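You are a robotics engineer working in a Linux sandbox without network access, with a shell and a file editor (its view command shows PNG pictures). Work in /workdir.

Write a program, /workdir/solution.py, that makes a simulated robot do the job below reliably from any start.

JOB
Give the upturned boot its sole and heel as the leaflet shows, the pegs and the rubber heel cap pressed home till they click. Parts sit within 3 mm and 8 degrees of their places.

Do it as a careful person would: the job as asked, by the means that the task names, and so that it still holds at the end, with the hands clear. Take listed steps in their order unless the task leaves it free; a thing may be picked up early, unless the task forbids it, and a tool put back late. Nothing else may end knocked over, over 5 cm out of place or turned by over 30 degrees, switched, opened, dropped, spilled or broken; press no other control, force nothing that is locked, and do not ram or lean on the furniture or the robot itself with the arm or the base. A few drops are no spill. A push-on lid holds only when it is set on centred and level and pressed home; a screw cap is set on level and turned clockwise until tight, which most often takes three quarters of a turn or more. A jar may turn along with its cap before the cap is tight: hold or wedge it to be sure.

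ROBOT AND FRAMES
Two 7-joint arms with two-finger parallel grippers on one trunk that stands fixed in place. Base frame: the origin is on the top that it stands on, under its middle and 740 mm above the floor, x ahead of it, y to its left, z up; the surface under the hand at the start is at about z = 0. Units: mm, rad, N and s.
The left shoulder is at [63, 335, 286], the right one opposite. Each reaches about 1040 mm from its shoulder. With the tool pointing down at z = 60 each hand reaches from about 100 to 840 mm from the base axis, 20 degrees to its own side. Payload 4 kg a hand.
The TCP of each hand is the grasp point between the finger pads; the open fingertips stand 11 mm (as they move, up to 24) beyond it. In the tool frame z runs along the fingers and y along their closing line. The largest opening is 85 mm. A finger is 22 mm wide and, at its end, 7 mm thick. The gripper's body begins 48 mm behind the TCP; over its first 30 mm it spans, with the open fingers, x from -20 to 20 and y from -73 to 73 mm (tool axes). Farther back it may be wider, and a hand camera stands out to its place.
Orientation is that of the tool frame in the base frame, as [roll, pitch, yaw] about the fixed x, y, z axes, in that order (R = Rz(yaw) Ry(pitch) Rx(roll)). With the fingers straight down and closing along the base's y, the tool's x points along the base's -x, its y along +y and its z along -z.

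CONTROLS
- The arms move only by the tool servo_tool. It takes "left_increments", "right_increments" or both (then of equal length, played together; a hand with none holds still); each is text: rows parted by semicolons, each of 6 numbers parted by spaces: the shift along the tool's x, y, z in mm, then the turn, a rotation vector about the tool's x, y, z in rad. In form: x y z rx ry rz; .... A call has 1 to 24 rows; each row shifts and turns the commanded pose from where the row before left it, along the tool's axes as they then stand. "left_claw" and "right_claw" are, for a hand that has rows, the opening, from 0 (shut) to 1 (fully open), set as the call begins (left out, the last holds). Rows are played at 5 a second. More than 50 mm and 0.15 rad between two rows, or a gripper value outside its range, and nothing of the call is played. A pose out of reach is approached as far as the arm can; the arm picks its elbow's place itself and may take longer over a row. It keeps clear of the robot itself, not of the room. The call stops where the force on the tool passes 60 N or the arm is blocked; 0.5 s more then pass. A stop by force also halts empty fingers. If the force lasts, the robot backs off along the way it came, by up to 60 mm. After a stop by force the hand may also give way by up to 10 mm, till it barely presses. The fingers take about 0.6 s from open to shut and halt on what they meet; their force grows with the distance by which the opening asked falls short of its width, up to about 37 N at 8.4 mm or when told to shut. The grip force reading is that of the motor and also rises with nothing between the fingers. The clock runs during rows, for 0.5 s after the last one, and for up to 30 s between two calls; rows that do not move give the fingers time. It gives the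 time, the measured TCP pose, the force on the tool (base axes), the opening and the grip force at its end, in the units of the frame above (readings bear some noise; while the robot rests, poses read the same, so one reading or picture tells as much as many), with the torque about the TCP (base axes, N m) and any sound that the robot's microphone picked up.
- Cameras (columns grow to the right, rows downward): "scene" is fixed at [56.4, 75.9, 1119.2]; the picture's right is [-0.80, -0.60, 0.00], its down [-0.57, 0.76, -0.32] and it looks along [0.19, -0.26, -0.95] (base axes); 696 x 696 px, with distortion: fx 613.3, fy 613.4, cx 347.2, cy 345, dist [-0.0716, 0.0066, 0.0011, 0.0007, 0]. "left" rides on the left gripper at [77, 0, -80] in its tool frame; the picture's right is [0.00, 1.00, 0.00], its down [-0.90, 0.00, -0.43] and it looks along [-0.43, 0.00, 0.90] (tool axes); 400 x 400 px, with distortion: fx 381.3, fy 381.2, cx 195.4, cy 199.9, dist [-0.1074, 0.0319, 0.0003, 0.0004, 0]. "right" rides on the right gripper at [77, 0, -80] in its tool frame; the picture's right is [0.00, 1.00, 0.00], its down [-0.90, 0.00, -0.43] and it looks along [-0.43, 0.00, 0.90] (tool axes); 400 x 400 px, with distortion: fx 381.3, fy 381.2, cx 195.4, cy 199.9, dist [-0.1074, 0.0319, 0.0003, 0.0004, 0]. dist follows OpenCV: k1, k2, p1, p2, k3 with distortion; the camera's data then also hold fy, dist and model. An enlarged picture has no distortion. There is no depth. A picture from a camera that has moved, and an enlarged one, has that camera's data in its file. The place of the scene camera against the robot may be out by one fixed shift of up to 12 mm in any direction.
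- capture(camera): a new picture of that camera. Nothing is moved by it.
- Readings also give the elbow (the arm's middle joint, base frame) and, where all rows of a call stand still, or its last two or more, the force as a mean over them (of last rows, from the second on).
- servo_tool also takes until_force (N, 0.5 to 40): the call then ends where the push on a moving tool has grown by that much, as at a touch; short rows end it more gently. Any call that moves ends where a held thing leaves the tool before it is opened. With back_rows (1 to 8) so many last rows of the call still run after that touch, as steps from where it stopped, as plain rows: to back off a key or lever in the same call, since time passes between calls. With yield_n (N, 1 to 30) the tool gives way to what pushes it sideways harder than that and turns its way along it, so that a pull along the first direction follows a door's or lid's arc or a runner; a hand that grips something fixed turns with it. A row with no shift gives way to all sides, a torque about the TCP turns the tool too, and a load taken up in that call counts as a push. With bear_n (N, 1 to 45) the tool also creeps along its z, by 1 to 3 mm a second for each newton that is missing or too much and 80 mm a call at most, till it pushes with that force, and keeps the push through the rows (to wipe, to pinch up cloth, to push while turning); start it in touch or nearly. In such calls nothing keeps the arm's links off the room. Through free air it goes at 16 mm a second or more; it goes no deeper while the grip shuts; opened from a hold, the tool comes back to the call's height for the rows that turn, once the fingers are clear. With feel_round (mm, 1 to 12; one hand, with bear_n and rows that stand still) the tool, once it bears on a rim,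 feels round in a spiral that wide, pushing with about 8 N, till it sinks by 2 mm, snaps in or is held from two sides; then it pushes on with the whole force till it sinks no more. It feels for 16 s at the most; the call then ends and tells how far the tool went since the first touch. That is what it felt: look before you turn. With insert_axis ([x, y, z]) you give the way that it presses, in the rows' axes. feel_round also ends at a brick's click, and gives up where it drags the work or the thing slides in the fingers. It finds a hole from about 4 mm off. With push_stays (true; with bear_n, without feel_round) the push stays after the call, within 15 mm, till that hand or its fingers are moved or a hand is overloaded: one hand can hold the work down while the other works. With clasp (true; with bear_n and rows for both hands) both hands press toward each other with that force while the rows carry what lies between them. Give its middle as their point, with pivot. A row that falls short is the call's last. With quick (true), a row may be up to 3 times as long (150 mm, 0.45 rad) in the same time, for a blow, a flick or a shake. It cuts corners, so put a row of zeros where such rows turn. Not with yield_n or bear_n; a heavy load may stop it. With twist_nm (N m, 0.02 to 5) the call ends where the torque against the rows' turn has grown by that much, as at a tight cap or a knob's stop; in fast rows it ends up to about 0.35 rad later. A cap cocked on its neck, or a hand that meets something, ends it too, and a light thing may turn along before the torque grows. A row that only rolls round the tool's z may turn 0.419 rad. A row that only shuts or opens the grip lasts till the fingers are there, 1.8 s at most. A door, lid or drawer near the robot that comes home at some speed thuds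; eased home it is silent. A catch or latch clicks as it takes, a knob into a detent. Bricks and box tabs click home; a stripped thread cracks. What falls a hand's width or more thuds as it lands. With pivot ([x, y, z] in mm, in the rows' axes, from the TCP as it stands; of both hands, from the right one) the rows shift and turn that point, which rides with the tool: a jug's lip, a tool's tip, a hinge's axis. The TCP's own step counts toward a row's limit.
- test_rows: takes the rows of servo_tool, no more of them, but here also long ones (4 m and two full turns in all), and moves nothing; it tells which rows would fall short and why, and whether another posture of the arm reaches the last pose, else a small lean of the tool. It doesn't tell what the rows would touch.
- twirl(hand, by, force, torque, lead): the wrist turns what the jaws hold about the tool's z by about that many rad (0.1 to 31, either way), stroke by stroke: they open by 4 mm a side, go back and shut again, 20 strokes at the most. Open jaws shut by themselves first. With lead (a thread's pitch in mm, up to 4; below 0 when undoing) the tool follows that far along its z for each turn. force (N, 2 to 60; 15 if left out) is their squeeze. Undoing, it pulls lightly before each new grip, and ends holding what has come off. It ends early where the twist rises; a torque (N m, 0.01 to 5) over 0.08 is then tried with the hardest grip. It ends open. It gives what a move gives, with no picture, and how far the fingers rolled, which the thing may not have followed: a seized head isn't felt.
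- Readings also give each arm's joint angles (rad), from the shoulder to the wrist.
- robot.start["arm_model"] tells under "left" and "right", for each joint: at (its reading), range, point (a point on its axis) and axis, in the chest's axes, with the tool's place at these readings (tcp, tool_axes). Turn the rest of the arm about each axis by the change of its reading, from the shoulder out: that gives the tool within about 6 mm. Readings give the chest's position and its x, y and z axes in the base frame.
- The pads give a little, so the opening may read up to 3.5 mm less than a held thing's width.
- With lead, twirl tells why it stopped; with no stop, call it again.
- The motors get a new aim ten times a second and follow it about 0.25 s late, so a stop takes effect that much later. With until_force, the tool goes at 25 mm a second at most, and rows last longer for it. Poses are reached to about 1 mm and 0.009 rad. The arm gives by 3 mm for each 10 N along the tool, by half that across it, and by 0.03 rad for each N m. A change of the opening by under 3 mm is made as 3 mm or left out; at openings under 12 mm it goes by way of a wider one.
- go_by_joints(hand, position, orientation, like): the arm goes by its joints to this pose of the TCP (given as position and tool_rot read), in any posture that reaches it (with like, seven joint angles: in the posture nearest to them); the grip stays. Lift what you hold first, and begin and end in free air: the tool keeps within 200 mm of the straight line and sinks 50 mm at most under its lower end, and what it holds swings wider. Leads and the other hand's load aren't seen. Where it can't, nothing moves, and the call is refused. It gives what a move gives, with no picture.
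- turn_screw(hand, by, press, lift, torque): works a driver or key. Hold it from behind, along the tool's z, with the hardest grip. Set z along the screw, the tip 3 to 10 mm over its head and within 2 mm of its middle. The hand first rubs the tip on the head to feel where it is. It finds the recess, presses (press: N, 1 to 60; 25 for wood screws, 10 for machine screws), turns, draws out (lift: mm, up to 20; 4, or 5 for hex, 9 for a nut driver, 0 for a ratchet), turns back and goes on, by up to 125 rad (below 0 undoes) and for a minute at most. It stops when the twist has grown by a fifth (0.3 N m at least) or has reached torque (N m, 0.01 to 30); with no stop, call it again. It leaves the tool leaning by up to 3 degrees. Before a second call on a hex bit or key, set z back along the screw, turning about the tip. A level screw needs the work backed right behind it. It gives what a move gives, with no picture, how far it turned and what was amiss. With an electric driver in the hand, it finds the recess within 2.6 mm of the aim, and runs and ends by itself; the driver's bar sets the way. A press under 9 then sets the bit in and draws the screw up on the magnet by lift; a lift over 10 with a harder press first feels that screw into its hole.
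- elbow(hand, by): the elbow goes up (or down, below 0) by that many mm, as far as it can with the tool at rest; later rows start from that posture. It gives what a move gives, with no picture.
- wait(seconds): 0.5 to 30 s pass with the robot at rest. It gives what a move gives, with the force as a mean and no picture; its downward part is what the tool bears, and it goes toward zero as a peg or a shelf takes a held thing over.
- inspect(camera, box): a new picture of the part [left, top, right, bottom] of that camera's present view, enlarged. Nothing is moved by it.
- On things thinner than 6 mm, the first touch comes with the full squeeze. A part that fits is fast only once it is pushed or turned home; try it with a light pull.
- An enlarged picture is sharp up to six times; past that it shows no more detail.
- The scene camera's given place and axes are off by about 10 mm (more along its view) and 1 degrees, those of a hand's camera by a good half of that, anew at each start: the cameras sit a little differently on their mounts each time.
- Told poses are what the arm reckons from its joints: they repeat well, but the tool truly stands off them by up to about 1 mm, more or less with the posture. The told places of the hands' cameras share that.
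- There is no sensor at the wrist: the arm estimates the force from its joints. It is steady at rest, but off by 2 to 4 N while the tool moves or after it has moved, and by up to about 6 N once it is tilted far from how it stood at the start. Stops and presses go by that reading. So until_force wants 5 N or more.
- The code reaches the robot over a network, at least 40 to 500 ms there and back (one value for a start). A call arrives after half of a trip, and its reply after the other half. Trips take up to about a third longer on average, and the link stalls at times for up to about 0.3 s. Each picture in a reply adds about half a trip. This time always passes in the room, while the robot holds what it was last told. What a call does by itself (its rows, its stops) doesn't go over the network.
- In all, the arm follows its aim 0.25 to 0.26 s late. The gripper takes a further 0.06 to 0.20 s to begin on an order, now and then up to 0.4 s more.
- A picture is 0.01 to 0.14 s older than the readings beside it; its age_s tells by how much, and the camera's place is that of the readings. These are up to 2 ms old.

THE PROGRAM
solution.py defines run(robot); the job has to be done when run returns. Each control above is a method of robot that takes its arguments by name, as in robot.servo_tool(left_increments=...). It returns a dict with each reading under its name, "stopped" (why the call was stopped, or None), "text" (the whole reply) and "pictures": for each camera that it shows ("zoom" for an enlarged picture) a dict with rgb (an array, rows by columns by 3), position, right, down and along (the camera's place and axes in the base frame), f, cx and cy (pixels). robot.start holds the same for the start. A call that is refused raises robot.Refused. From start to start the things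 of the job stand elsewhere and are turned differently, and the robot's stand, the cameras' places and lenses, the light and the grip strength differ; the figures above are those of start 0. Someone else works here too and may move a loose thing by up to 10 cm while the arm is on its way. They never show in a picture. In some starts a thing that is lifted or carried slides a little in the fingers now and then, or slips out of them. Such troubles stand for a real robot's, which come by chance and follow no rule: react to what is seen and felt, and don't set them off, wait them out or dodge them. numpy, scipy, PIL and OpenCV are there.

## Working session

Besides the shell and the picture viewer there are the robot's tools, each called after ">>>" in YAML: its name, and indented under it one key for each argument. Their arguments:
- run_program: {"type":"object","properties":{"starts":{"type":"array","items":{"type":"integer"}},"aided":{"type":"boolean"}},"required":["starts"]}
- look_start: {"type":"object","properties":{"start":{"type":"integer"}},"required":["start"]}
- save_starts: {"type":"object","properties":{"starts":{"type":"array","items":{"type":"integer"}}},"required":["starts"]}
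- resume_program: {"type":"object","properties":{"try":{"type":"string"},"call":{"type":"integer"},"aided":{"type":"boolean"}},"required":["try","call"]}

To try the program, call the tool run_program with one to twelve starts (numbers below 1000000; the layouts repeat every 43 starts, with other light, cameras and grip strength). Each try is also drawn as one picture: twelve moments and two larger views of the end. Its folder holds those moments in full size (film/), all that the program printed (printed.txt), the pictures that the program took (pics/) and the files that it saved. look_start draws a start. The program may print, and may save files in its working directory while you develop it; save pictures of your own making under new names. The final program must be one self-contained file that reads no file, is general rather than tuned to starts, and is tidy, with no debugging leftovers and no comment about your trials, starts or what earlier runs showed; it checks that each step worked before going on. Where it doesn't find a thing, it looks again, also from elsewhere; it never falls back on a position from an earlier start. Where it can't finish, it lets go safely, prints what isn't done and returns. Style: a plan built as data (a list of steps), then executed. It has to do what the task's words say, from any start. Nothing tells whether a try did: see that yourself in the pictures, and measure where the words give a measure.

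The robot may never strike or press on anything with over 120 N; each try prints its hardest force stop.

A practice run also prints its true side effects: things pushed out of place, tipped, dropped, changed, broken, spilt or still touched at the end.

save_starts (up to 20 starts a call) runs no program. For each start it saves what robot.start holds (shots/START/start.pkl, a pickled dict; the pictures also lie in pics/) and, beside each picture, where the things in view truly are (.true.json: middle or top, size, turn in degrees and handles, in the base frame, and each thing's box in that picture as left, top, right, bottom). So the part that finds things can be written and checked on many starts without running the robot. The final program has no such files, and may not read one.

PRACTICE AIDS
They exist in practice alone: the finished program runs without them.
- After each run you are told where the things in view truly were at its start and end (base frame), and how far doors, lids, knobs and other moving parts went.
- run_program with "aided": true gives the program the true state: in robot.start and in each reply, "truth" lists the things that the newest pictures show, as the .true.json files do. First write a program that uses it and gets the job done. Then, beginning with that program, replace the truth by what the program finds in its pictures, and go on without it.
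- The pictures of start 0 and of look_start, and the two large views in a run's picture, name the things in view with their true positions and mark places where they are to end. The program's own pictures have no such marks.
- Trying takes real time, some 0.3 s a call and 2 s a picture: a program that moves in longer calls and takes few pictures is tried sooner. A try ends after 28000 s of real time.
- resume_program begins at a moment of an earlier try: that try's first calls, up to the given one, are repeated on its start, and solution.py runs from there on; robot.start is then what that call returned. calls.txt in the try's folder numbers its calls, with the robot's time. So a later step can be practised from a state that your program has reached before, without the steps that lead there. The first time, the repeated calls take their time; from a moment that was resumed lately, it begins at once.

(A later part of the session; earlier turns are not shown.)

```bash
cd /workdir && cat dev/p5_*.py dev/p6_*.py
```

```text
# --------------------------------------------------------------------------------------------------------- workbench

SURVEY = [("left", move(400, 130, 470) @ downward(0, 10 * DEGREE)),
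          ("right", move(310, -280, 470) @ downward(0, 20 * DEGREE)),
          ("left", move(330, 230, 470) @ downward(-90 * DEGREE, 12 * DEGREE)),
          ("right", move(330, -120, 470) @ downward(0, 10 * DEGREE)),
          ("left", move(250, 100, 470) @ downward(40 * DEGREE, 20 * DEGREE)),
          ("right", move(300, -60, 470) @ downward(60 * DEGREE, 25 * DEGREE))]
# Yaw against the arm's own direction, pitch and distance of the views by which a camera is trued on the boot: three of
# the far ones first, then the near ones, which are like those at work.
FAR_VIEWS = [(0, 25, 300), (0, -5, 220), (-75, 45, 240), (0, 50, 240), (75, 25, 220), (-40, 30, 240), (40, 0, 240)]
NEAR_VIEWS = [(-140, 0, 150), (-90, 25, 160), (-45, 0, 145), (0, 30, 160), (45, 0, 145), (90, 25, 160), (140, 0, 150)]
TABLE_GRID = np.array(list(product(np.arange(-240.0, 640, 80), np.arange(-680.0, 700, 80), [10.0])))
VIEW_DOUBT = doubt(0.3, 0.3, 0.3, 0.002, 0.002, 0.002)      # between two poses of an arm


class Bench:
    """The two arms and what they know of the table."""

    def __init__(self, robot):
        self.robot = robot
        self.left, self.right = Arm(robot, "left"), Arm(robot, "right")
        self.arms = {"left": self.left, "right": self.right}
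        self.room = Room([self.left.linkage.shoulder, self.right.linkage.shoulder])
        for arm, other in ((self.left, self.right), (self.right, self.left)):
            arm.room, arm.other = self.room, other
        self.boots = {}         # the boot's pose as each arm measures it
        self.overviews = []
        self.unseen = TABLE_GRID
        self.active = self.right

    def take_in(self, picture):
        """Learns the boot's place and the room's bounds from a wide picture, and keeps it for finding parts."""
        picture.lens.learn_hue(picture)
        self.overviews.append(picture)
        if self.room.boot is None:
            for hint in spot(BOOT, picture, SEAT_HEIGHT + 5, count=1):
                found = fit(BOOT, [picture], hint.pose, doubt(10, 10, 10, 0.01, 0.01, 0.1), 6)
                if hint.score > 0.55 and found.support > 0.7:
                    self.room.boot = found.pose
        self.room.note(picture)
        clear, inside = picture.sample(cv2.erode(picture.clear, np.ones((25, 25)), borderValue=0), TABLE_GRID[:, None])
        rays = np.linspace(TABLE_GRID, picture.camera[:3, 3], 16)[1:]
        unhidden = self.room.body_distance(rays.reshape(-1, 3)).reshape(15, -1).min(0) > 0
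        seen = TABLE_GRID[(clear[:, 0] > 0.9) & inside[:, 0] & unhidden]
        self.unseen = self.unseen[length(self.unseen[:, None] - seen).min(1, initial=99) > 1]
        return picture

    def explore(self, near):
        """Looks at the nearest stretch of table that has not been seen lately. Tells whether there was one."""
        places = self.unseen[self.room.distance(self.unseen) > -25]
        if len(places):
            nearest = places[np.argmin(length(places - near))]
            arm = self.view(places[length(places - nearest) < 170].mean(0), 380) or self.view(nearest, 300)
            self.unseen = self.unseen[length(self.unseen - nearest) > (1 if arm else 90)]
            if arm:
                self.take_in(arm.look())
        return len(places) > 0

    def survey(self):
        """Looks over the table from high up. Tells whether the boot and the leaflet were found."""
        for arm in self.arms.values():
            arm.lens.learn_hue(arm.first_view)
        for index, (name, tool) in enumerate(SURVEY):
            arm = self.arms[name]
            if index < 3 or self.room.leaflet is None:
                if arm.route(tool) is None:
                    self.make_way(arm, tool[:3, 3])
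                arm.travel(tool)
                self.take_in(arm.look())
        for arm in self.arms.values():
            self.room.note(arm.first_view)
        return self.room.leaflet is not None

    def make_way(self, arm, *places):
        """Parks the other arm well away from the places where an arm is going to work."""
        self.active, idle = arm, arm.other

        def distance(angles):
            balls = idle.balls(angles, idle.width)
            rods = [(place * [1, 1, 0], place * [1, 1, 0] + 700 * UP) for place in places]
            rods += [(top, arm.linkage.shoulder + 400 * UP) for _, top in rods]
            return min(np.min(rod_distance(balls[:, :3], *rod) - balls[:, 3]) for rod in rods)

        choices = [(min(distance(idle.angles), 260), None)]
        for yaw, (reach, height, pitch) in product(np.arange(-120, 121, 15), ((270, 330, 0), (380, 660, 40))):
            tool = move(*idle.linkage.shoulder[:2], height, yaw=yaw * DEGREE) @ move(reach) @ downward(0, pitch * DEGREE)
            angles = idle.posture(tool, 25) if choices[0][0] < 240 else None
            if angles is not None:
                choices.append((min(distance(angles), 260) - 12 * np.abs(angles - idle.angles).max() - 10, tool))
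        for _, tool in sorted(choices, key=lambda choice: -choice[0]):
            if tool is None:
                return
            if idle.route(tool):
                return idle.travel(tool)

    def view(self, point, distance, arms=None):
        """Brings a camera to look at a point. Gives its arm, or None."""
        def effort(arm):
            return abs(length(point[:2] - arm.linkage.shoulder[:2]) - 350) + 120 * (arm is not self.active)

        for arm in sorted(arms or self.arms.values(), key=effort):
            self.make_way(arm, point)
            if arm.view(point, distance):
                return arm
        return None

    def true_camera(self, arm):
        """Measures the boot from several sides, which tells both its pose and how the camera sits on the hand."""
        boot, sightings = self.room.boot, []
        self.make_way(arm, boot[:3, 3], apply(boot, 2 * BOOT.middle))
        outward = np.arctan2(*(boot[:2, 3] - arm.linkage.shoulder[:2])[::-1])
        for view in FAR_VIEWS + NEAR_VIEWS:
            near, (yaw, pitch, distance) = view in NEAR_VIEWS, view
            middle = apply(boot, (40, 0, 0) if near else BOOT.middle)
            tool = arm.viewpoint(middle, distance, outward + yaw * DEGREE, pitch * DEGREE)
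            if near != (len(sightings) >= 3) or arm.posture(tool) is None or arm.route(tool) is None:
                continue
            arm.travel(tool)
            picture = arm.look()
            hints = [] if near else spot(BOOT, picture, middle[2], middle, 30, count=1)
            guess, spread = hints[0].pose if hints else boot, 3 if near else 10
            found = fit(BOOT, [picture], guess, doubt(spread, spread, spread, 0.03, 0.03, 0.05), 4 if near else 6)
            if found.support > 0.75:
                sightings.append((picture.told, inverse(picture.camera) @ found.pose, found.doubt + VIEW_DOUBT))
                boot, arm.lens.error = reconcile(sightings, boot)
                self.room.boot = boot
        self.boots[arm.name] = boot
        return len(sightings) >= 5


def reconcile(sightings, boot):
    """The pose of the level boot and the error of the camera's mount that agree best with sightings of the boot."""
    about = move(*BOOT.middle)

    def unpack(values):
        return move(*values[:3], yaw=values[3]), nudge(values[4:])

    def misfits(values):
        frame, error = unpack(values)
        parts = [np.linalg.solve(np.linalg.cholesky(spread), gap(told @ error @ seen @ about, frame @ about))
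                 for told, seen, spread in sightings]
        return np.concatenate(parts + [values[4:] / np.repeat([6, 0.01], 3), [(values[2] - SEAT_HEIGHT) / 0.7]])

    start = np.r_[boot[:3, 3], heading(boot), np.zeros(6)]
    return unpack(least_squares(misfits, start, x_scale=[1, 1, 1, 0.01] + [1] * 3 + [0.01] * 3).x)


# ----------------------------------------------------------------------------------------------------- finding parts

# shape is the part as it shows; side is 1 where it lies right way up and -1 where it lies upside down.
Sighting = namedtuple("Sighting", "shape side pose doubt pictures")
PEDESTAL = 17.0         # height at which the small parts are laid out


def corners(shape, frame, margin):
    """The corners of a box round a posed shape."""
    points = shape.edges(shape.middle + [300, 0, 100])[0]
    return apply(frame, list(product(*zip(points.min(0) - margin, points.max(0) + margin))))


def tilted(shape, frame, **angles):
    return frame @ move(*shape.middle, **angles) @ move(*-shape.middle)


def guesses(shape, level):
    """Poses, with their doubts, in which a plate may lie where its colour was seen."""
    if shape is PEG_BLOCK:
        yield level, doubt(5, 5, 0.3, 0.005, 0.005, 0.1)
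    elif shape.arched:
        for pitch, yaw in product((0, -0.3, 0.3), (0, np.pi)):
            yield tilted(shape, level, yaw=yaw, pitch=pitch), doubt(10, 10, 15, 0.25, 0.25, 0.1)
    else:
        yield level, doubt(5, 5, 10, 0.01, 0.01, 0.1)
        for roll, pitch in ((0, 0), (0.3, 0), (-0.3, 0), (0, 0.3), (0, -0.3)):
            yield tilted(shape, level, roll=roll, pitch=pitch), doubt(5, 5, 10, 0.2, 0.2, 0.2)


def readings(shape, picture, point, radius):
    """The ways in which a loose part may lie near a point, by the colours in a picture."""
    if shape is PEG:
        for (outline, placing), spread in zip(PEG_OUTLINES, (doubt(8, 4, 4, 0.1, 0.05, 0.01), doubt(4, 4, 5, 0.01, 0.01, 0.01))):
            for hint in spot(outline, picture, point[2] + outline.top - 10, point, radius):
                yield from [Sighting(PEG, 1, hint.pose @ placing, spread, [])] * (hint.score > 0.3)
    else:
        for side in (1, -1) if shape.arched else (1,):
            model = shape if side > 0 else shape.reshaped(side)
            for hint in spot(model, picture, point[2], point, radius, count=2):
                if hint.score > 0.3:
                    yield from (Sighting(model, side, *guess, []) for guess in guesses(model, hint.pose))


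def recognise(shape, picture, point, radius):
    """The reading of a picture that its edges bear out best, or None. The likelier readings come first."""
    best, support = None, 0.7
    for reading in readings(shape, picture, point, radius):
        found = fit(reading.shape, [picture], reading.pose, reading.doubt, 3 + shape.size / 30)
        if found.support > support:
            best, support = reading._replace(pose=found.pose), found.support + (0.03 if shape.arched else 0.12)
        if support > 0.93:
            break
    return best


def examine(bench, arm, shape, point):
    """Looks for a loose part near a point, and measures it in an enlarged picture. Gives the sighting or None."""
    rough = recognise(shape, bench.take_in(arm.look()), point, 50 if point[2] < 100 else 90)
    if rough is None:
        return None
    picture = arm.look(corners(rough.shape, rough.pose, 10))
    spread = rough.doubt + doubt(0, 0, 0, 0.02, 0.02, 0)
    found = fit(rough.shape, [picture], rough.pose, spread, 3)
    ray = picture.camera[:3, 3] - apply(found.pose, rough.shape.middle)
    sunk = max(2 - apply(found.pose, rough.shape.inner)[:, 2].min(), 0)
    frame = move(*sunk * ray / ray[2]) @ found.pose
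    return rough._replace(pose=frame, doubt=spread, pictures=[picture]) if found.support > 0.6 else None


def with_side(found):
    """The sighting of a small plate that has tumbled, with the side that it shows: the shank's back has no rib, the
    cap's has holes, and a lift's outline is not quite the same on both sides."""
    shape, _, frame, spread, pictures = found
    if shape is SHANK:
        over = relief(pictures[0], frame @ move(z=2.5), 15, 4.3) < 0.02
    elif shape is CAP:
        over = relief(pictures[0], frame @ move(HOLES[0][0], 0, CAP.top), 1.5, 18) > 0.07
    elif shape in (BROWN_LIFT, CREAM_LIFT, RED_LIFT):
        right, wrong = (fit(model, pictures, frame, spread, 2).misfit for model in (shape, shape.reshaped(-1)))
        over = wrong < 0.85 * right
    else:
        over = False
    return found._replace(shape=shape.reshaped(-1), side=-1) if over else found


def leads(bench, shape, places):
    """Points where a plate may lie: the given ones, then what pictures hint at, with new pictures as they run out."""
    height = PEDESTAL + shape.thickness if 40 < shape.size < 100 else max(shape.top, 12)
    read, faint = [], []
    yield from places
    while True:
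        unread = [picture for picture in bench.overviews if picture not in read]
        if unread:
            read.append(unread[-1])
            hints = [hint for hint in spot(shape, unread[-1], height) if hint.score > 0.35]
            faint = sorted(faint + [hint for hint in hints if hint.score <= 0.6], key=lambda hint: hint.score)[-4:]
            yield from (apply(hint.pose, shape.middle) for hint in hints if hint.score > 0.6)
        elif faint:
            yield apply(faint.pop().pose, shape.middle)
        elif not bench.explore(places[0] if places else bench.room.boot[:3, 3]):
            return


def search(bench, shape, points):
    """Looks closely at one point after another until a loose part is found. Gives its sighting or None."""
    tried = []
    for point in points:
        if all(length(point - other) > 45 for other in tried) and bench.room.leaflet_distance(point[None])[0] > -25:
            tried.append(point)
            arm = bench.view(point, 190 + 0.55 * shape.size)
            found = arm and examine(bench, arm, shape, point)
            if found:
                return found
    return None


def above_block(points):
    return points[..., 2] > 14


def peg_in_block(bench):
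    """The sighting of a peg that stands in the block, or None."""
    block = search(bench, PEG_BLOCK, leads(bench, PEG_BLOCK, []))
    if block is None:
        return None
    slots = [block.pose @ move(x, 0, 4.0) for x in (-40, 0, 40)
             if not open_hole(block.pictures[-1], block.pose @ move(x, 0, PEG_BLOCK.top))]
    slot = max(slots, key=lambda slot: length(slot[:3, 3] - bench.right.linkage.shoulder), default=None)
    return None if slot is None else Sighting(PEG, 1, slot, doubt(1, 1, 0.7, 0.015, 0.015, 0.01), [])


def locate(bench, shape, places):
    """Finds a loose part, first at the places where it was last known to be."""
    if shape is PEG:
        found = (search(bench, PEG, places) or peg_in_block(bench)
                 or search(bench, PEG, leads(bench, PEG_OUTLINES[0][0], places)))
    else:
        found = search(bench, shape, leads(bench, shape, places))
    if found is None:
        raise Trouble("it was not found")
    return found
```

```bash
cd /workdir && cat dev/p2_*.py dev/p3_*.py
```

```text
# ------------------------------------------------------------------------------------------------------------ shapes
# The boot's frame has its origin in the rear peg hole, x toward the toe and z up. Soles, lifts and the cap have theirs
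# under their rear hole, the other parts under their middle.

INSOLE = [(-12.4, 0), (-11, -9.2), (-5.4, -16.1), (5, -20.6), (20, -23.7), (40, -25.7), (58, -26.9), (76, -28.5),
          (94, -29.8), (112, -30.1), (130.1, -28.5), (146.4, -24.3), (158.6, -18.2), (167, -10.7), (171, -0.1),
          (170.6, 10.2), (165.5, 19.4), (155.9, 25.4), (141.9, 29.8), (126, 31.5), (110, 31.4), (93.9, 29.5),
          (77.9, 26.9), (66, 25.1), (56, 24.5), (40, 24.6), (20, 23.5), (5, 20.7), (-5.4, 16.1), (-11, 9.2)]
HOLES = [(22, -12), (22, 12), (0, 0)]
BREAST = 36.0           # where the flat front of the heel lies
SEAT_HEIGHT = 142.6     # of the boot's heel seat above the table
RAMP = np.arctan2(9.42, 54.7)
PEG_LENGTH, PEG_RADIUS, PEG_CHAMFER, PEG_DEPTH = 34.5, 3.0, 1.2, 8.0
PEG_TOP = PEG_LENGTH - PEG_DEPTH

# A colour as log(red / green), log(blue / green) and log(green), each less that of the table, and their tolerances.
Colour = namedtuple("Colour", "red blue light hue_spread light_spread", defaults=(0.06, 0.35))


def arch(x):
    """Height of the insole along the boot."""
    return np.interp(x, [39.3, 94, 141, 241], [0, 9.42, 9.42, -4.2])


def resample(loop, spacing):
    """Evenly spaced points along a closed polygon."""
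    loop = np.vstack([loop, loop[:1]])
    run = np.r_[0, np.cumsum(length(np.diff(loop, axis=0)))]
    spots = np.linspace(0, run[-1], int(run[-1] / spacing), endpoint=False)
    return np.c_[np.interp(spots, run, loop[:, 0]), np.interp(spots, run, loop[:, 1])]


def sole_outline(margin):
    knots = np.array(INSOLE + INSOLE[:1])
    run = np.r_[0, np.cumsum(length(np.diff(knots, axis=0)))]
    curve, spots = CubicSpline(run, knots, bc_type="periodic"), np.arange(0, run[-1], 0.5)
    return curve(spots) + margin * unit(curve(spots, 1))[:, ::-1] * [1, -1]


def heel_outline(margin):
    outline = sole_outline(margin)
    return outline[outline[:, 0] <= BREAST + 0.25]


def rounded_box(x, y, size_x, size_y, radius):
    angles = (np.arange(64) + 0.5) * np.pi / 32
    ring = np.c_[np.cos(angles), np.sin(angles)]
    return (x, y) + np.sign(ring) * (size_x / 2 - radius, size_y / 2 - radius) + radius * ring


def peg_holes(radius):
    return [rounded_box(x, y, 2 * radius, 2 * radius, radius) for x, y in HOLES]


class Plate:
    """A flat or arched part, given by the outlines in its upper face (all anticlockwise)."""

    shading = 0.6       # how much the log of the brightness varies over it

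    def __init__(self, outline, thickness, colour, holes=(), pockets=(), arched=False, top=None):
        self.outline, self.holes, self.thickness, self.colour = outline, holes, thickness, colour
        self.top = thickness if top is None else top
        self.arched = arched
        self.size = np.ptp(outline[:, 0])
        self.middle = self.on_top((outline.min(0) + outline.max(0))[None] / 2)[0]
        loops = [(outline, 1, 1.2 + self.size / 80)] + [(loop, -1, 1.3) for loop in holes]
        edges = []
        for loop, side, spacing in loops + [(loop, -1, 4.0) for loop in pockets]:
            fine = self.on_top(resample(loop, spacing / 4))
            tangents = unit(np.roll(fine, -1, axis=0) - np.roll(fine, 1, axis=0))
            edges.append(np.c_[fine, tangents, side * np.cross(tangents, UP), np.full(len(fine), side > 0)][::4])
        edges = np.vstack(edges)
        self.points, self.tangents, self.outward = edges[:, :3], edges[:, 3:6], edges[:, 6:9]
        self.walls = edges[:, 9] * thickness
        self.inner = (self.points - 2.0 * self.outward)[self.walls > 0]

    def on_top(self, places):
        return np.c_[places, self.top + self.arched * arch(places[:, 0])]

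    def reshaped(self, factor):
        """The part with its width scaled by a factor; -1 turns it over."""
        sign = int(np.sign(factor))
        outline, *holes = [loop[::sign] * [1, factor] for loop in [self.outline, *self.holes]]
        return Plate(outline, self.thickness, self.colour, holes, arched=sign * self.arched)

    def edges(self, eye):
        """Points on the edges seen from the eye, their tangents, outward directions and the walls under them."""
        return self.points, self.tangents, self.outward, self.walls


class Peg:
    """A chamfered dowel along z."""

    size, colour, arched, shading = PEG_LENGTH, Colour(0.42, -0.2, -0.05, 0.12, 0.5), False, 3.0
    middle = PEG_LENGTH / 2 * UP
    inner = np.outer(np.arange(2, PEG_LENGTH - 1), UP)

    def edges(self, eye):
        """The silhouette from the eye: two straight sides and the two rounded ends."""
        view = unit(self.middle - eye)
        side = unit(np.cross(view, UP))
        along = np.cross(side, view)
        heights = np.outer(np.linspace(2, PEG_LENGTH - 2, 26), UP)
        points = [heights + PEG_RADIUS * side, heights - PEG_RADIUS * side]
        outward = [np.tile(side, (26, 1)), np.tile(-side, (26, 1))]
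        angles = np.linspace(25, 155, 9) * DEGREE
        for end, sign in ((0, -1), (PEG_LENGTH, 1)):
            normals = np.outer(np.cos(angles), side) + sign * np.outer(np.sin(angles), along)
            spokes = unit(normals * [1, 1, 0])
            face = end * UP + (PEG_RADIUS - PEG_CHAMFER) * spokes
            shoulder = (end - sign * PEG_CHAMFER) * UP + PEG_RADIUS * spokes
            points.append(np.where(np.sum((face - shoulder) * normals, axis=1, keepdims=True) > 0, face, shoulder))
            outward.append(normals)
        points, outward = np.vstack(points), np.vstack(outward)
        tangents = np.cross(view, outward)
        tangents[:52] = UP
        return points, tangents, outward, np.zeros(len(points))


BOOT = Plate(sole_outline(0), 7.0, Colour(0.33, -0.175, 0.27), peg_holes(3.25), arched=True, top=0,
             pockets=[rounded_box(66.5, 0, 52, 14, 3.2), rounded_box(118, 3.5, 44, 42, 8.2)])
PEG_BLOCK = Plate(rounded_box(0, 0, 140, 40, 0.5), 16.0, Colour(0.125, 0.155, 0.03, 0.05))
PEG = Peg()
LYING = move(-PEG_LENGTH / 2, 0, PEG_RADIUS, pitch=np.pi / 2)       # a peg's pose when it lies on the origin
# How a loose peg looks from above, lying and standing, with its pose in that outline's frame.
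PEG_OUTLINES = [(Plate(rounded_box(0, 0, PEG_LENGTH, 6, 1), PEG_RADIUS, PEG.colour), LYING),
                (Plate(rounded_box(0, 0, 7, 7, 3.5), 25.0, PEG.colour), move())]
SHANK = Plate(rounded_box(0, 0, 50, 12, 3.1), 1.5, Colour(0.17, 0.12, 0.45, 0.035, 0.4))
CORK = Plate(rounded_box(0, 0, 42, 40, 8.3), 4.0, Colour(0.48, -0.33, 0.03, 0.08))
MIDSOLE = Plate(sole_outline(1.5), 4.0, Colour(0.48, -0.32, 0.1, 0.07), peg_holes(3.5), arched=True)
OUTSOLE = Plate(sole_outline(1.5), 4.5, Colour(0.25, 0.115, -0.68), peg_holes(3.5), arched=True)
BROWN_LIFT = Plate(heel_outline(0.5), 4.4, Colour(0.55, -0.085, -0.5, 0.08), peg_holes(3.55))
CREAM_LIFT = Plate(heel_outline(-0.33), 4.4, Colour(0.26, -0.085, 0.46), peg_holes(3.55))
RED_LIFT = Plate(heel_outline(-1.1), 4.4, Colour(0.92, 0.01, -0.66, 0.14), peg_holes(3.55))
CAP = Plate(heel_outline(-1.63), 6.6, Colour(0.245, 0.115, -0.65))


# ------------------------------------------------------------------------------------------------------------ vision

# A measured pose, its covariance (shift and turn about the shape's middle), the share of the shape's edges that were
# found, and how far they lie off in the last picture.
Fit = namedtuple("Fit", "pose doubt support misfit")
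Hint = namedtuple("Hint", "score pose")


def fingertip(width):
    """How far the fingertips stand beyond the TCP at an opening."""
    return np.sqrt(57.15 ** 2 - (width / 2 - 5.3) ** 2) - 32.5


def camera_pose(data):
    axes = np.c_[data["right"], data["down"], data["along"]]
    return pose(Rotation.from_matrix(axes).as_matrix(), data["position"])


def shades(rgb):
    """log(red / green), log(blue / green) and log(green) of colours."""
    logs = np.log(np.maximum(rgb, 0) + 4)
    return np.stack([logs[..., 0] - logs[..., 1], logs[..., 2] - logs[..., 1], logs[..., 1]], axis=-1)


class Lens:
    """What is learned about one camera: the error of its mount and the hue in which it shows the table."""

    def __init__(self):
        self.error = np.eye(4)
        self.hues = np.empty((0, 2))
        self.table_hue = np.array([-0.2, -0.1])

    def learn_hue(self, picture):
        hues = picture.shades[::6, ::6, :2].reshape(-1, 2)
        self.hues = np.vstack([self.hues, hues[(hues[:, 0] < -0.06) & (hues[:, 1] < 0.04)]])
        if len(self.hues) > 400:
            greenness = -self.hues.sum(1)
            self.table_hue = np.median(self.hues[greenness >= np.percentile(greenness, 70)], axis=0)
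            for _ in range(4):
                self.table_hue = self.hues[length(self.hues - self.table_hue) < 0.06].mean(0)


class Picture:
    """One picture with its camera's geometry. tool and width place the fingers; balls stand for arms in the view."""

    def __init__(self, data, lens, tool=None, width=None, balls=np.empty((0, 4))):
        self.lens, self.tool, self.width = lens, tool, width
        self.told = camera_pose(data)
        self.focal = np.array([data["f"], data.get("fy", data["f"])])
        self.centre = np.array([data["cx"], data["cy"]]) - 0.5
        self.distortion = np.array(data.get("dist", np.zeros(5)))
        self.rgb = cv2.GaussianBlur(np.float32(data["rgb"]), (0, 0), 0.6)
        self.shades = shades(cv2.GaussianBlur(self.rgb, (0, 0), 0.8))
        grid = np.stack(np.meshgrid(*[np.linspace(0, len(self.rgb) - 1, 80)] * 2), axis=-1)
        rays, offsets = self.rays(grid), balls[:, :3] - self.camera[:3, 3]
        hidden = self.behind_fingers(self.camera[:3, 3] + 300 * rays)
        hidden |= np.any(rays @ offsets.T > np.sqrt(np.maximum(length(offsets) ** 2 - balls[:, 3] ** 2, 0)), axis=1)
        self.clear = cv2.resize(np.float32(~hidden).reshape(80, 80), self.rgb.shape[1::-1])

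    @property
    def camera(self):
        return self.told @ self.lens.error

    def project(self, points):
        """Pixels of points; those far off the view come out as -1."""
        local = apply(inverse(self.camera), points)
        depth = np.maximum(local[..., 2], 1e-3)
        x, y = local[..., 0] / depth, local[..., 1] / depth
        (k1, k2, p1, p2, _), r = self.distortion, x * x + y * y
        gain = 1 + k1 * r + k2 * r * r
        flat = np.stack([x * gain + 2 * p1 * x * y + p2 * (r + 2 * x * x),
                         y * gain + 2 * p2 * x * y + p1 * (r + 2 * y * y)], axis=-1)
        return np.where((r < 1.2)[..., None], flat * self.focal + self.centre, -1).astype(np.float32)

    def behind_fingers(self, points):
        hidden = np.zeros(points.shape[:-1], bool)
        if self.tool is not None:
            eye = apply(inverse(self.tool), self.camera[:3, 3])
            rays = apply(inverse(self.tool), points) - eye + 1e-6
            half, tip = self.width / 2, fingertip(self.width)
            for side, (deep, low) in product((1, -1), ((9, tip + 0.7), (16, tip - 5), (30, tip - 32))):
                corners = np.array([[-12, side * (half - 0.3), -60], [12, side * (half + deep), low]]) - eye
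                first, second = corners[0] / rays, corners[1] / rays
                enter, leave = np.minimum(first, second).max(-1), np.maximum(first, second).min(-1)
                hidden |= (enter < leave) & (enter < 1)
        return hidden

    def sample(self, image, points):
        """The values of an image of this picture at a grid of points, and which of the points are in the frame."""
        pixels = self.project(points)
        inside = np.all((pixels >= 0) & (pixels <= np.array(image.shape[1::-1]) - 1), axis=-1)
        values = cv2.remap(image, pixels.reshape(len(points), -1, 2), None, cv2.INTER_LINEAR)
        return values.reshape(points.shape[:-1] + image.shape[2:]), inside

    def table(self):
        """Which pixels show the table."""
        return (length(self.shades[..., :2] - self.lens.table_hue) < 0.06) & (self.clear > 0.9)

    def likeness(self, colour):
        """How well each pixel matches a colour, from 0 to 1."""
        misfit = (length(self.shades[..., :2] - self.lens.table_hue - colour[:2]) / colour.hue_spread) ** 2
        table = self.table()
        if table.mean() > 0.04:
            light = self.shades[..., 2] - np.median(self.shades[..., 2][table])
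            misfit += ((light - colour.light) / colour.light_spread) ** 2
        glare = (self.rgb.min(-1) > 225) & (colour.light > 0.35)
        return np.float32(np.maximum(1 / (1 + (misfit / 2) ** 2), 0.8 * glare) * self.clear)

    def rays(self, pixels):
        matrix = np.array([[self.focal[0], 0, self.centre[0]], [0, self.focal[1], self.centre[1]], [0, 0, 1]])
        flat = cv2.undistortPoints(np.float64(pixels).reshape(-1, 1, 2), matrix, self.distortion).reshape(-1, 2)
        return unit(np.c_[flat, np.ones(len(flat))]) @ self.camera[:3, :3].T

    def ground(self, mask, height=0.0):
        """Where the rays of the marked pixels meet a level plane; those that run nearly level are left out."""
        rays, eye = self.rays(np.argwhere(mask)[:, ::-1]) if mask.any() else np.empty((0, 3)), self.camera[:3, 3]
        rays = rays[rays[:, 2] < -0.3]
        return eye + rays * ((height - eye[2]) / rays[:, 2:])

    def trace(self, shape, frame, reach, keep):
        """Looks across each edge of a posed shape for where the shape's own colour ends.

        Gives the edge points and their directions across the view, how far out the edge was found, how far out the
        foot of its wall would show, how distinct it is, and the size of a pixel.
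        """
        eye = apply(inverse(frame), self.camera[:3, 3])
        points, tangents, outward, walls = shape.edges(eye)
        across = unit(np.cross(tangents, points - eye))
        across *= np.sign(np.sum(across * outward, axis=1))[:, None]
        foot = np.maximum(-walls * across[:, 2], 0)
        pixel = length(shape.middle - eye) / self.focal[0]
        step = max(pixel / 2, reach / 16)
        offsets = np.arange(-reach - 7 * step, reach + foot.max() + 7 * step, step)
        lines = points[:, None] + offsets[:, None] * across[:, None]
        strips = lines[:, :, None] + np.linspace(-1, 1, 5)[:, None] * max(pixel, 0.6) * tangents[:, None, None]
        colours, inside = self.sample(self.rgb, apply(frame, strips))
        profile = colours.mean(2)

        def in_view(spots):
            return ~self.behind_fingers(apply(frame, spots)) & keep(spots)

        own, shown = self.sample(self.rgb, apply(frame, shape.inner)[:, None])
        shown = shown[:, 0] & in_view(shape.inner)
        seen = inside.all((1, 2)) & in_view(points) & in_view(points + (0.4 + pixel) * across) & (shown.sum() > 3)
        if not seen.any():
            return np.empty((0, 10))
        change = np.log(profile + 10) - np.log(np.median(own[shown, 0], axis=0) + 10)
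        light = change.mean(-1, keepdims=True)
        change = (change - light) / 0.11 + light / shape.shading
        rise = length(gaussian_filter1d(change, 2.0, axis=1, order=1, mode="nearest"))
        rise = rise / np.hypot(1, rise / 0.25) / (1 + np.sum(np.roll(change, 5, axis=1) ** 2, axis=-1))
        astray = offsets - np.clip(offsets, 0, foot[:, None])
        peak = (rise * np.exp(-(astray / (reach + step)) ** 2))[:, 5:-7].argmax(1) + 5
        rows = np.arange(len(points))
        distinct = np.clip(rise[rows, peak] / 0.04, 0, 1)
        slope = length(gaussian_filter1d(profile, 2.0, axis=1, order=1, mode="nearest"))
        for _ in range(4):
            peak = peak - 1 + slope[rows[:, None], peak[:, None] + [-1, 0, 1]].argmax(1)
        before, top, after = slope[rows[:, None], peak[:, None] + [-1, 0, 1]].T
        found = offsets[peak] + step * np.clip((after - before) / np.maximum(4 * top - 2 * (before + after), 1e-6), -1, 1)
        return np.c_[points, across, found, foot, distinct, np.full(len(points), pixel)][seen]


def everywhere(points):
    return np.ones(points.shape[:-1], bool)


def doubt(x, y, z, roll, pitch, yaw):
    return np.diag(np.square([x, y, z, roll, pitch, yaw]))


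def doubt_at(frame, spread):
    """A covariance of shift and turn as it shows in another frame of the same rigid body."""
    rotation, position = frame[:3, :3].T, frame[:3, 3]
    change = np.block([[rotation, rotation @ np.cross(position, np.eye(3))], [np.zeros((3, 3)), rotation]])
    return change @ spread @ change.T


def fit(shape, pictures, guess, guess_doubt, reach=4.0, keep=everywhere):
    """The pose near a guess that lays a shape's edges on those in some pictures. keep picks the points that can show.

    The last picture counts as exact. The others may be shifted against it by what an arm errs, and the shape may show
    a little fatter or thinner than it is. The support is that of the picture which agrees least.
    """
    about, frame, earlier = move(*shape.middle), guess, pictures[:-1]
    slack = [0.12] + [0.4 if picture.lens is pictures[-1].lens else 1.5 for picture in earlier for _ in range(3)]
    prior = block_diag(np.linalg.inv(guess_doubt), np.diag(1 / np.square(slack)))
    step = np.zeros(len(prior))
    for round_ in range(9):
        span = max(reach * 0.68 ** round_, max(slack) + 0.4)
        traces = [picture.trace(shape, frame, span, keep) for picture in pictures]
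        if min(map(len, traces)) < 6:
            return Fit(guess, guess_doubt, 0.0, np.inf)
        edges, source = np.vstack(traces), np.repeat(np.arange(len(traces)), [len(trace) for trace in traces])
        points, across, (found, foot, distinct, pixel) = edges[:, :3], edges[:, 3:6], edges[:, 6:].T
        slopes = np.column_stack([across, np.cross(points - shape.middle, across), np.ones(len(edges))]
                                 + [across * (source == index)[:, None] for index in range(len(earlier))])
        noise = 0.08 + 0.25 * pixel
        trust = np.minimum(1, 30 / np.bincount(source)[source]) * distinct / noise ** 2
        drift = np.r_[gap(guess @ about, frame @ about), np.zeros(len(slack))]
        step[:6] = 0
        for scale in span * np.array([0.8, 0.5, 0.3, 0.3]):
            miss = found - slopes @ step
            miss -= np.clip(miss, 0, foot) if round_ < 2 else foot * (miss > foot / 2)
            weights = trust / (1 + (miss / np.maximum(scale, 1.5 * noise)) ** 2) ** 2
            firmness = slopes.T @ (weights[:, None] * slopes) + prior
            step += np.linalg.solve(firmness, slopes.T @ (weights * miss) - prior @ (drift + step))
        frame = frame @ about @ nudge(step[:6]) @ inverse(about)
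    agrees = (np.abs(miss) < 3 * noise) & (distinct > 0.5)
    return Fit(frame, np.linalg.inv(firmness)[:6, :6], np.min(np.bincount(source, agrees) / np.bincount(source)),
               np.minimum(np.abs(miss), 0.4)[source == len(earlier)].mean())


def relief(picture, frame, half_length, half_width):
    """How uneven the brightness is across a strip round the origin of a frame."""
    across = np.linspace(-1, 1, 60)
    strip = [[(x, y * half_width, 0) for x in np.linspace(-half_length, half_length, 30)] for y in across]
    profile = picture.sample(picture.shades, apply(frame, strip))[0][..., 2].mean(1)
    return np.std(profile - np.polyval(np.polyfit(across, profile, 2), across))


def open_hole(picture, frame):
    """Whether a picture shows an empty peg hole at the origin of a frame."""
    circle = np.array([(np.cos(angle), np.sin(angle), 0) for angle in np.arange(12) * np.pi / 6])
    inside, around = np.median(picture.sample(picture.shades, apply(frame, [1.2 * circle, 7 * circle]))[0][..., 2], axis=1)
    return inside < around - 0.8


def spot(shape, picture, height, near=None, radius=0.0, count=3):
    """The best places for a level shape whose top is at a height, by colour: anywhere in the picture, or near a point."""
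    cell = max(0.8, shape.size / 100)
    margin = shape.size / 2 + 12
    likeness = picture.likeness(shape.colour)
    if near is None:
        extent = picture.ground(cv2.blur(likeness, (3, 3)) > 0.5, height)[:, :2]
        if len(extent) < 8:
            return []
        low, high = np.maximum(extent.min(0), -700) - margin, np.minimum(extent.max(0), 850) + margin
    else:
        low, high = near[:2] - radius - margin, near[:2] + radius + margin
    if np.any(high - low < 2 * margin):
        return []
    x, y = np.meshgrid(np.arange(low[0], high[0] + cell, cell), np.arange(low[1], high[1] + cell, cell))
    plane = np.stack([x, y, np.full_like(x, height)], axis=-1)
    view, inside = picture.sample(likeness, plane)
    view *= inside
    half = int(margin / cell)
    best, best_yaw = -1.0, 0.0
    for yaw in np.arange(0, 360, 6) * DEGREE:
        score = cv2.matchTemplate(view, stencil(shape, yaw, cell, half), cv2.TM_CCORR)
        best, best_yaw = np.maximum(score, best), np.where(score > best, yaw, best_yaw)
    hints = []
    for _ in range(count):
        _, score, _, (column, row) = cv2.minMaxLoc(best)
        place = move(*plane[row + half, column + half], yaw=best_yaw[row, column]) @ move(*-shape.middle)
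        hints.append(Hint(score, place))
        cv2.circle(best, (column, row), int(0.5 * shape.size / cell), -1, -1)
    return [hint for hint in hints if hint.score > 0.15]


def stencil(shape, yaw, cell, half):
    """Weights that add up the likeness inside a turned shape and take off that around it and in its holes."""
    def filled(loops):
        mask = np.zeros((2 * half + 1, 2 * half + 1), np.uint8)
        for loop in loops:
            corners = (loop - shape.middle[:2]) @ turn(yaw * UP)[:2, :2].T / cell + half
            cv2.fillPoly(mask, [np.int32(np.round(corners * 16))], 1, shift=4)
        return mask > 0

    body, holes = filled([shape.outline]), filled(shape.holes)
    outside = cv2.distanceTransform(np.uint8(~body), cv2.DIST_L2, 3) * cell
    ring, body = (outside > 2) & (outside < 9), body & ~holes
    return np.float32(body / body.sum() - 1.6 * ring / ring.sum() - 0.12 * holes / max(holes.sum(), 1))
```

```bash
cd /workdir && cat dev/x_debug.py dev/x_exp.py dev/ed.py build.sh; cat dev/lg.sh; ls dev
```

```text
# ---- development harness
import warnings as _w; _w.simplefilter('ignore')
import pickle as _pk, time as _time, traceback as _tb, builtins as _bi
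np.set_printoptions(linewidth=200, suppress=True, precision=2)
_log=open('log.txt','w'); _state={'t':0,'calls':0}; _sum=[]
def log(*a): _bi.print(*a,file=_log); _log.flush()
_msgs={}
def print(*a):
    log('>>>',*a); m=' '.join(map(str,a)).replace('fitting the ','').replace('was stopped on its way: stopped','stop').replace('the held thing left the tool','LEFT').replace(' (right hand)','').replace(' (left hand)','')
    if 'returned False' not in m: _msgs.setdefault(m[:64] if 'File' not in m else m[-300:],[]).append(int(_state['t']))
def show(T): return '(%.2f %.2f %.2f | %.2f %.2f %.2f)'%(*T[:3,3],*np.degrees(Rotation.from_matrix(T[:3,:3]).as_euler('xyz')))
_NAME={id(v):k for k,v in list(globals().items()) if isinstance(v,(Plate,Peg))}
_pics=[]; _fits=[]; _rooms=[]
_pinit=Picture.__init__
def _init(self,data,lens,tool=None,width=None,*a,**k):
    _pinit(self,data,lens,tool,width,*a,**k); self.n=len(_pics)
    _pics.append(dict(data=data,tool=tool,width=width,error=lens.error.copy(),hue=lens.table_hue.copy()))
Picture.__init__=_init
_fit=fit
def fit(shape,picture,guess,guess_doubt,*a,**k):
    f=_fit(shape,picture,guess,guess_doubt,*a,**k)
    _fits.append((_NAME.get(id(shape)),[p.n for p in picture],guess,guess_doubt,tuple(f),[p.lens.error.copy() for p in picture],a[0] if a else 4))
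    g=gap(guess@move(*shape.middle),f.pose@move(*shape.middle))
    log('   fit%d %s p%s %s sup %.2f moved %s'%(len(_fits)-1,_NAME.get(id(shape)),[p.n for p in picture],show(f.pose),f.support,g*[1,1,1,57.3,57.3,57.3]))
    return f
_call=Arm.call
def _c(self,control,**a):
    try: r=_call(self,control,**a)
    except Refusal as e:
        print('refused'); log('  REFUSED',e,show(self.tool),self.angles,{k:np.round(v,2) for k,v in a.items() if k in ('position','orientation','like')}); raise
    self._last=(control,a,r); _state['t']=r['t']; _state['calls']+=1; return r
Arm.call=_c
def _wrap(name):
    f=getattr(Arm,name)
    def g(self,target,*a,**k):
        try: return f(self,target,*a,**k)
        finally:
            if hasattr(self,'_last'):
                c,aa,r=self._last; e=gap(target,self.tool)
                extra=' '.join(l for l in r['text'].split('\n') if not l.startswith(('left_','right_','left joints','right joints','chest','t:','stopped')))
                log('  %s %s t%.0f #%d %s err %s w%.1f F%s %s %s %s'%(self.name[0],name,r['t'],_state['calls']+len(_pics)-2,target[:3,3].round(1),e*[1,1,1,57.3,57.3,57.3],self.width,self.force.round(0),{a:(round(float(b),1) if np.isscalar(b) else '') for a,b in k.items() if a!='rest'} or '',(r['stopped'] or '')[:150],extra))
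    setattr(Arm,name,g)
_wrap('line'); _wrap('travel')
_route=Arm.route
def _ro(self,target):
    t=_time.time(); r=_route(self,target)
    if r is None or len(r)>3 or _time.time()-t>2: log('   route',self.name,r and len(r),'cpu %.1f'%(_time.time()-t))
    if r is None: _pk.dump((dict(vars(self.room)),{a.name:(a.aim,a.angles,a.width,a.load) for a in (self,self.other)},self.name,target),open('noroute%d.pkl'%min(len(_rooms),3),'wb')); _rooms.append(0)
    return r
Arm.route=_ro
def _dumpstate(b,name):
    st=dict(call=_state['calls']+len(_pics)-2+_state.get('offset',0),room=dict(vars(b.room)),boots=b.boots,active=b.active.name,unseen=b.unseen,
        overviews=[(_pics[p.n]['data'],'left' if p.lens is b.left.lens else 'right',p.tool,p.width,p.clear.astype(np.float16)) for p in b.overviews],
        arms={n:dict(aim=a.aim,barred=a.barred,lens=dict(vars(a.lens))) for n,a in b.arms.items()})
    _states[name]=st; return st['call']
_states={}
_finit=Fitter.__init__
def _fi(self,bench,step):
    log('STEP',step.name,'call',_dumpstate(bench,step.name)); _finit(self,bench,step)
Fitter.__init__=_fi
_fatt=Fitter.attempt
def _fa(self):
    r=_fatt(self)
    if not r: print(self.step.name+': attempt returned False')
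    return r
Fitter.attempt=_fa
_fin=Fitter.feel_in
def _fe(self,seat):
    for p in _fin(self,seat):
        d=(p-seat)[:2,3]; log('  depth %.1f'%self.depth(seat))
        if length(d)>0: print(self.step.name+': probe %s'%d.round(1))
        yield p
Fitter.feel_in=_fe
_cg=Fitter.choose_grip
def _cgw(self):
    t=_time.time(); out=_cg(self); log('  grip',out[0].name,show(out[1].tool),'pitch',out[1].pitch,'cost %.1f'%out[1].cost,'side',self.found.side,'cpu %.1f'%(_time.time()-t)); return out
Fitter.choose_grip=_cgw
for _n in ('set_down','press'):
    def _w(self,_f=getattr(Fitter,_n),_n=_n):
        print(self.step.name+': '+_n); return _f(self)
    setattr(Fitter,_n,_w)
class _Proxy:
    def __init__(s,robot,start): s._r=robot; s.start=start
    def __getattr__(s,k): return getattr(s._r,k)
def restore(robot,run,name):
    states,start=_pk.load(open(f'/workdir/runs/{run}/states.pkl','rb')); st=states[name]
    b=Bench(_Proxy(robot,start)); vars(b.room).update(st['room']); b.boots=st['boots']; b.active=b.arms[st['active']]; b.unseen=st['unseen']
    for n,a in b.arms.items():
        if n+'_position' in robot.start: a.read(robot.start)
        a.aim=st['arms'][n]['aim']; a.barred=st['arms'][n]['barred']; vars(a.lens).update(st['arms'][n]['lens'])
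    for data,n,tool,width,clear in st['overviews']:
        p=Picture(data,b.arms[n].lens,tool,width); p.clear=np.float32(clear); b.overviews.append(p)
    for a in b.arms.values(): a.call('wait',seconds=0.5)
    _state['start']=start
    return b,PLAN[[s.name for s in PLAN].index(name):]
ATTEMPTS=7
_run=globals().get('experiment',run)
def run(robot):
    t=_time.time()
    try: _run(robot)
    except Exception: print(_tb.format_exc()[-700:])
    _pk.dump((_pics,_fits),open('debug.pkl','wb')); _pk.dump((_states,_state.get('start',dict(robot.start))),open('states.pkl','wb')); _bi.print(' | '.join('%s @%d%s'%(m,ts[0],'x%d'%len(ts) if len(ts)>1 else '') for m,ts in _msgs.items()))
def experiment(robot):
    b,plan=restore(robot,'041_start5','rubber outsole')
    def spread(self,seat):
        arm=self.arm; g=inverse(self.held)
        self.lay(seat,self.step.entry+1.5); _bi.print('level w',arm.width)
        for p in (1,2,3,4,5,6,7):
            T=raised(seat,self.step.entry+1.5)@move(x=22,pitch=p*DEGREE)@move(x=-22)
            r=arm.line(T@g,1.5,rest=2,until_force=8); _bi.print(p,'w',arm.width,arm.force,'mid dz %.1f'%(apply(T,OUTSOLE.middle)-apply(seat,OUTSOLE.middle))[2],r[arm.name+'_grip_force'])
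            if arm.width>55: break
        self.measure(); _bi.print(show(arm.tool@self.held),show(seat))
        arm.glide(raised(seat@inverse(self.held),self.step.entry+4),4); self.measure(); _bi.print(arm.width,show(arm.tool@self.held))
        if arm.width>55: self.thread(seat)
    ft=Fitter(b,plan[0]._replace(grips=soft_sole_grips,lower=spread)); ft.is_gripped=lambda: True; _bi.print(ft.attempt())
def sub(f,a,b):
    import glob
    f=glob.glob(f'/workdir/dev/{f}*.py')[0]
    s=open(f).read(); assert s.count(a)==1,(f,a,s.count(a)); open(f,'w').write(s.replace(a,b))
#!/bin/sh
# build.sh [final|exp]
cd /workdir
case "$1" in
final) cat dev/p[0-8]_*.py > solution.py;;
exp) cat dev/p[0-8]_*.py dev/x_exp.py dev/x_debug.py > solution.py;;
*) cat dev/p[0-8]_*.py dev/x_debug.py > solution.py;;
esac
python3 -m py_compile solution.py && wc -l solution.py
#!/bin/sh
# lg.sh RUN_startN 'step regex' [max lines]
awk -v p="$2" '/^STEP/{on=($0~p)} on' /workdir/runs/$1/log.txt | sed -e 's/stopped in row/row/; s/(right hand)//; s/(left hand)//; s/; the commanded pose.*line, as[a-z ]*//; s/; the commanded pose is now the measured one//; s/the force on the tool changed by as much as was asked/FORCE/; s/  */ /g' | cut -c1-${4:-210} | head -${3:-60}
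base0.py
boot17.pkl
colstat.py
dv.py
dv2.py
ed.py
fit1.py
fit2.py
fit3.py
fit4.py
fix17.npy
fix17left.npy
fix17right.npy
handview.py
holes17.npy
holes17left.npy
holes17right.npy
k0.py
kin1.py
kin2.py
lg.sh
lib.py
mont.py
off.py
old1
ortho_scene.py
p1_geometry.py
p2_shapes.py
p3_vision.py
p4_motion.py
p5_job.py
p6_parts.py
p7_steps.py
p8_run.py
refit.py
t.py
t1.py
t2.py
t3.py
t4.py
t5.py
t6.py
t7.py
truth.py
v0.py
vd.py
which
x_debug.py
x_exp.py
```

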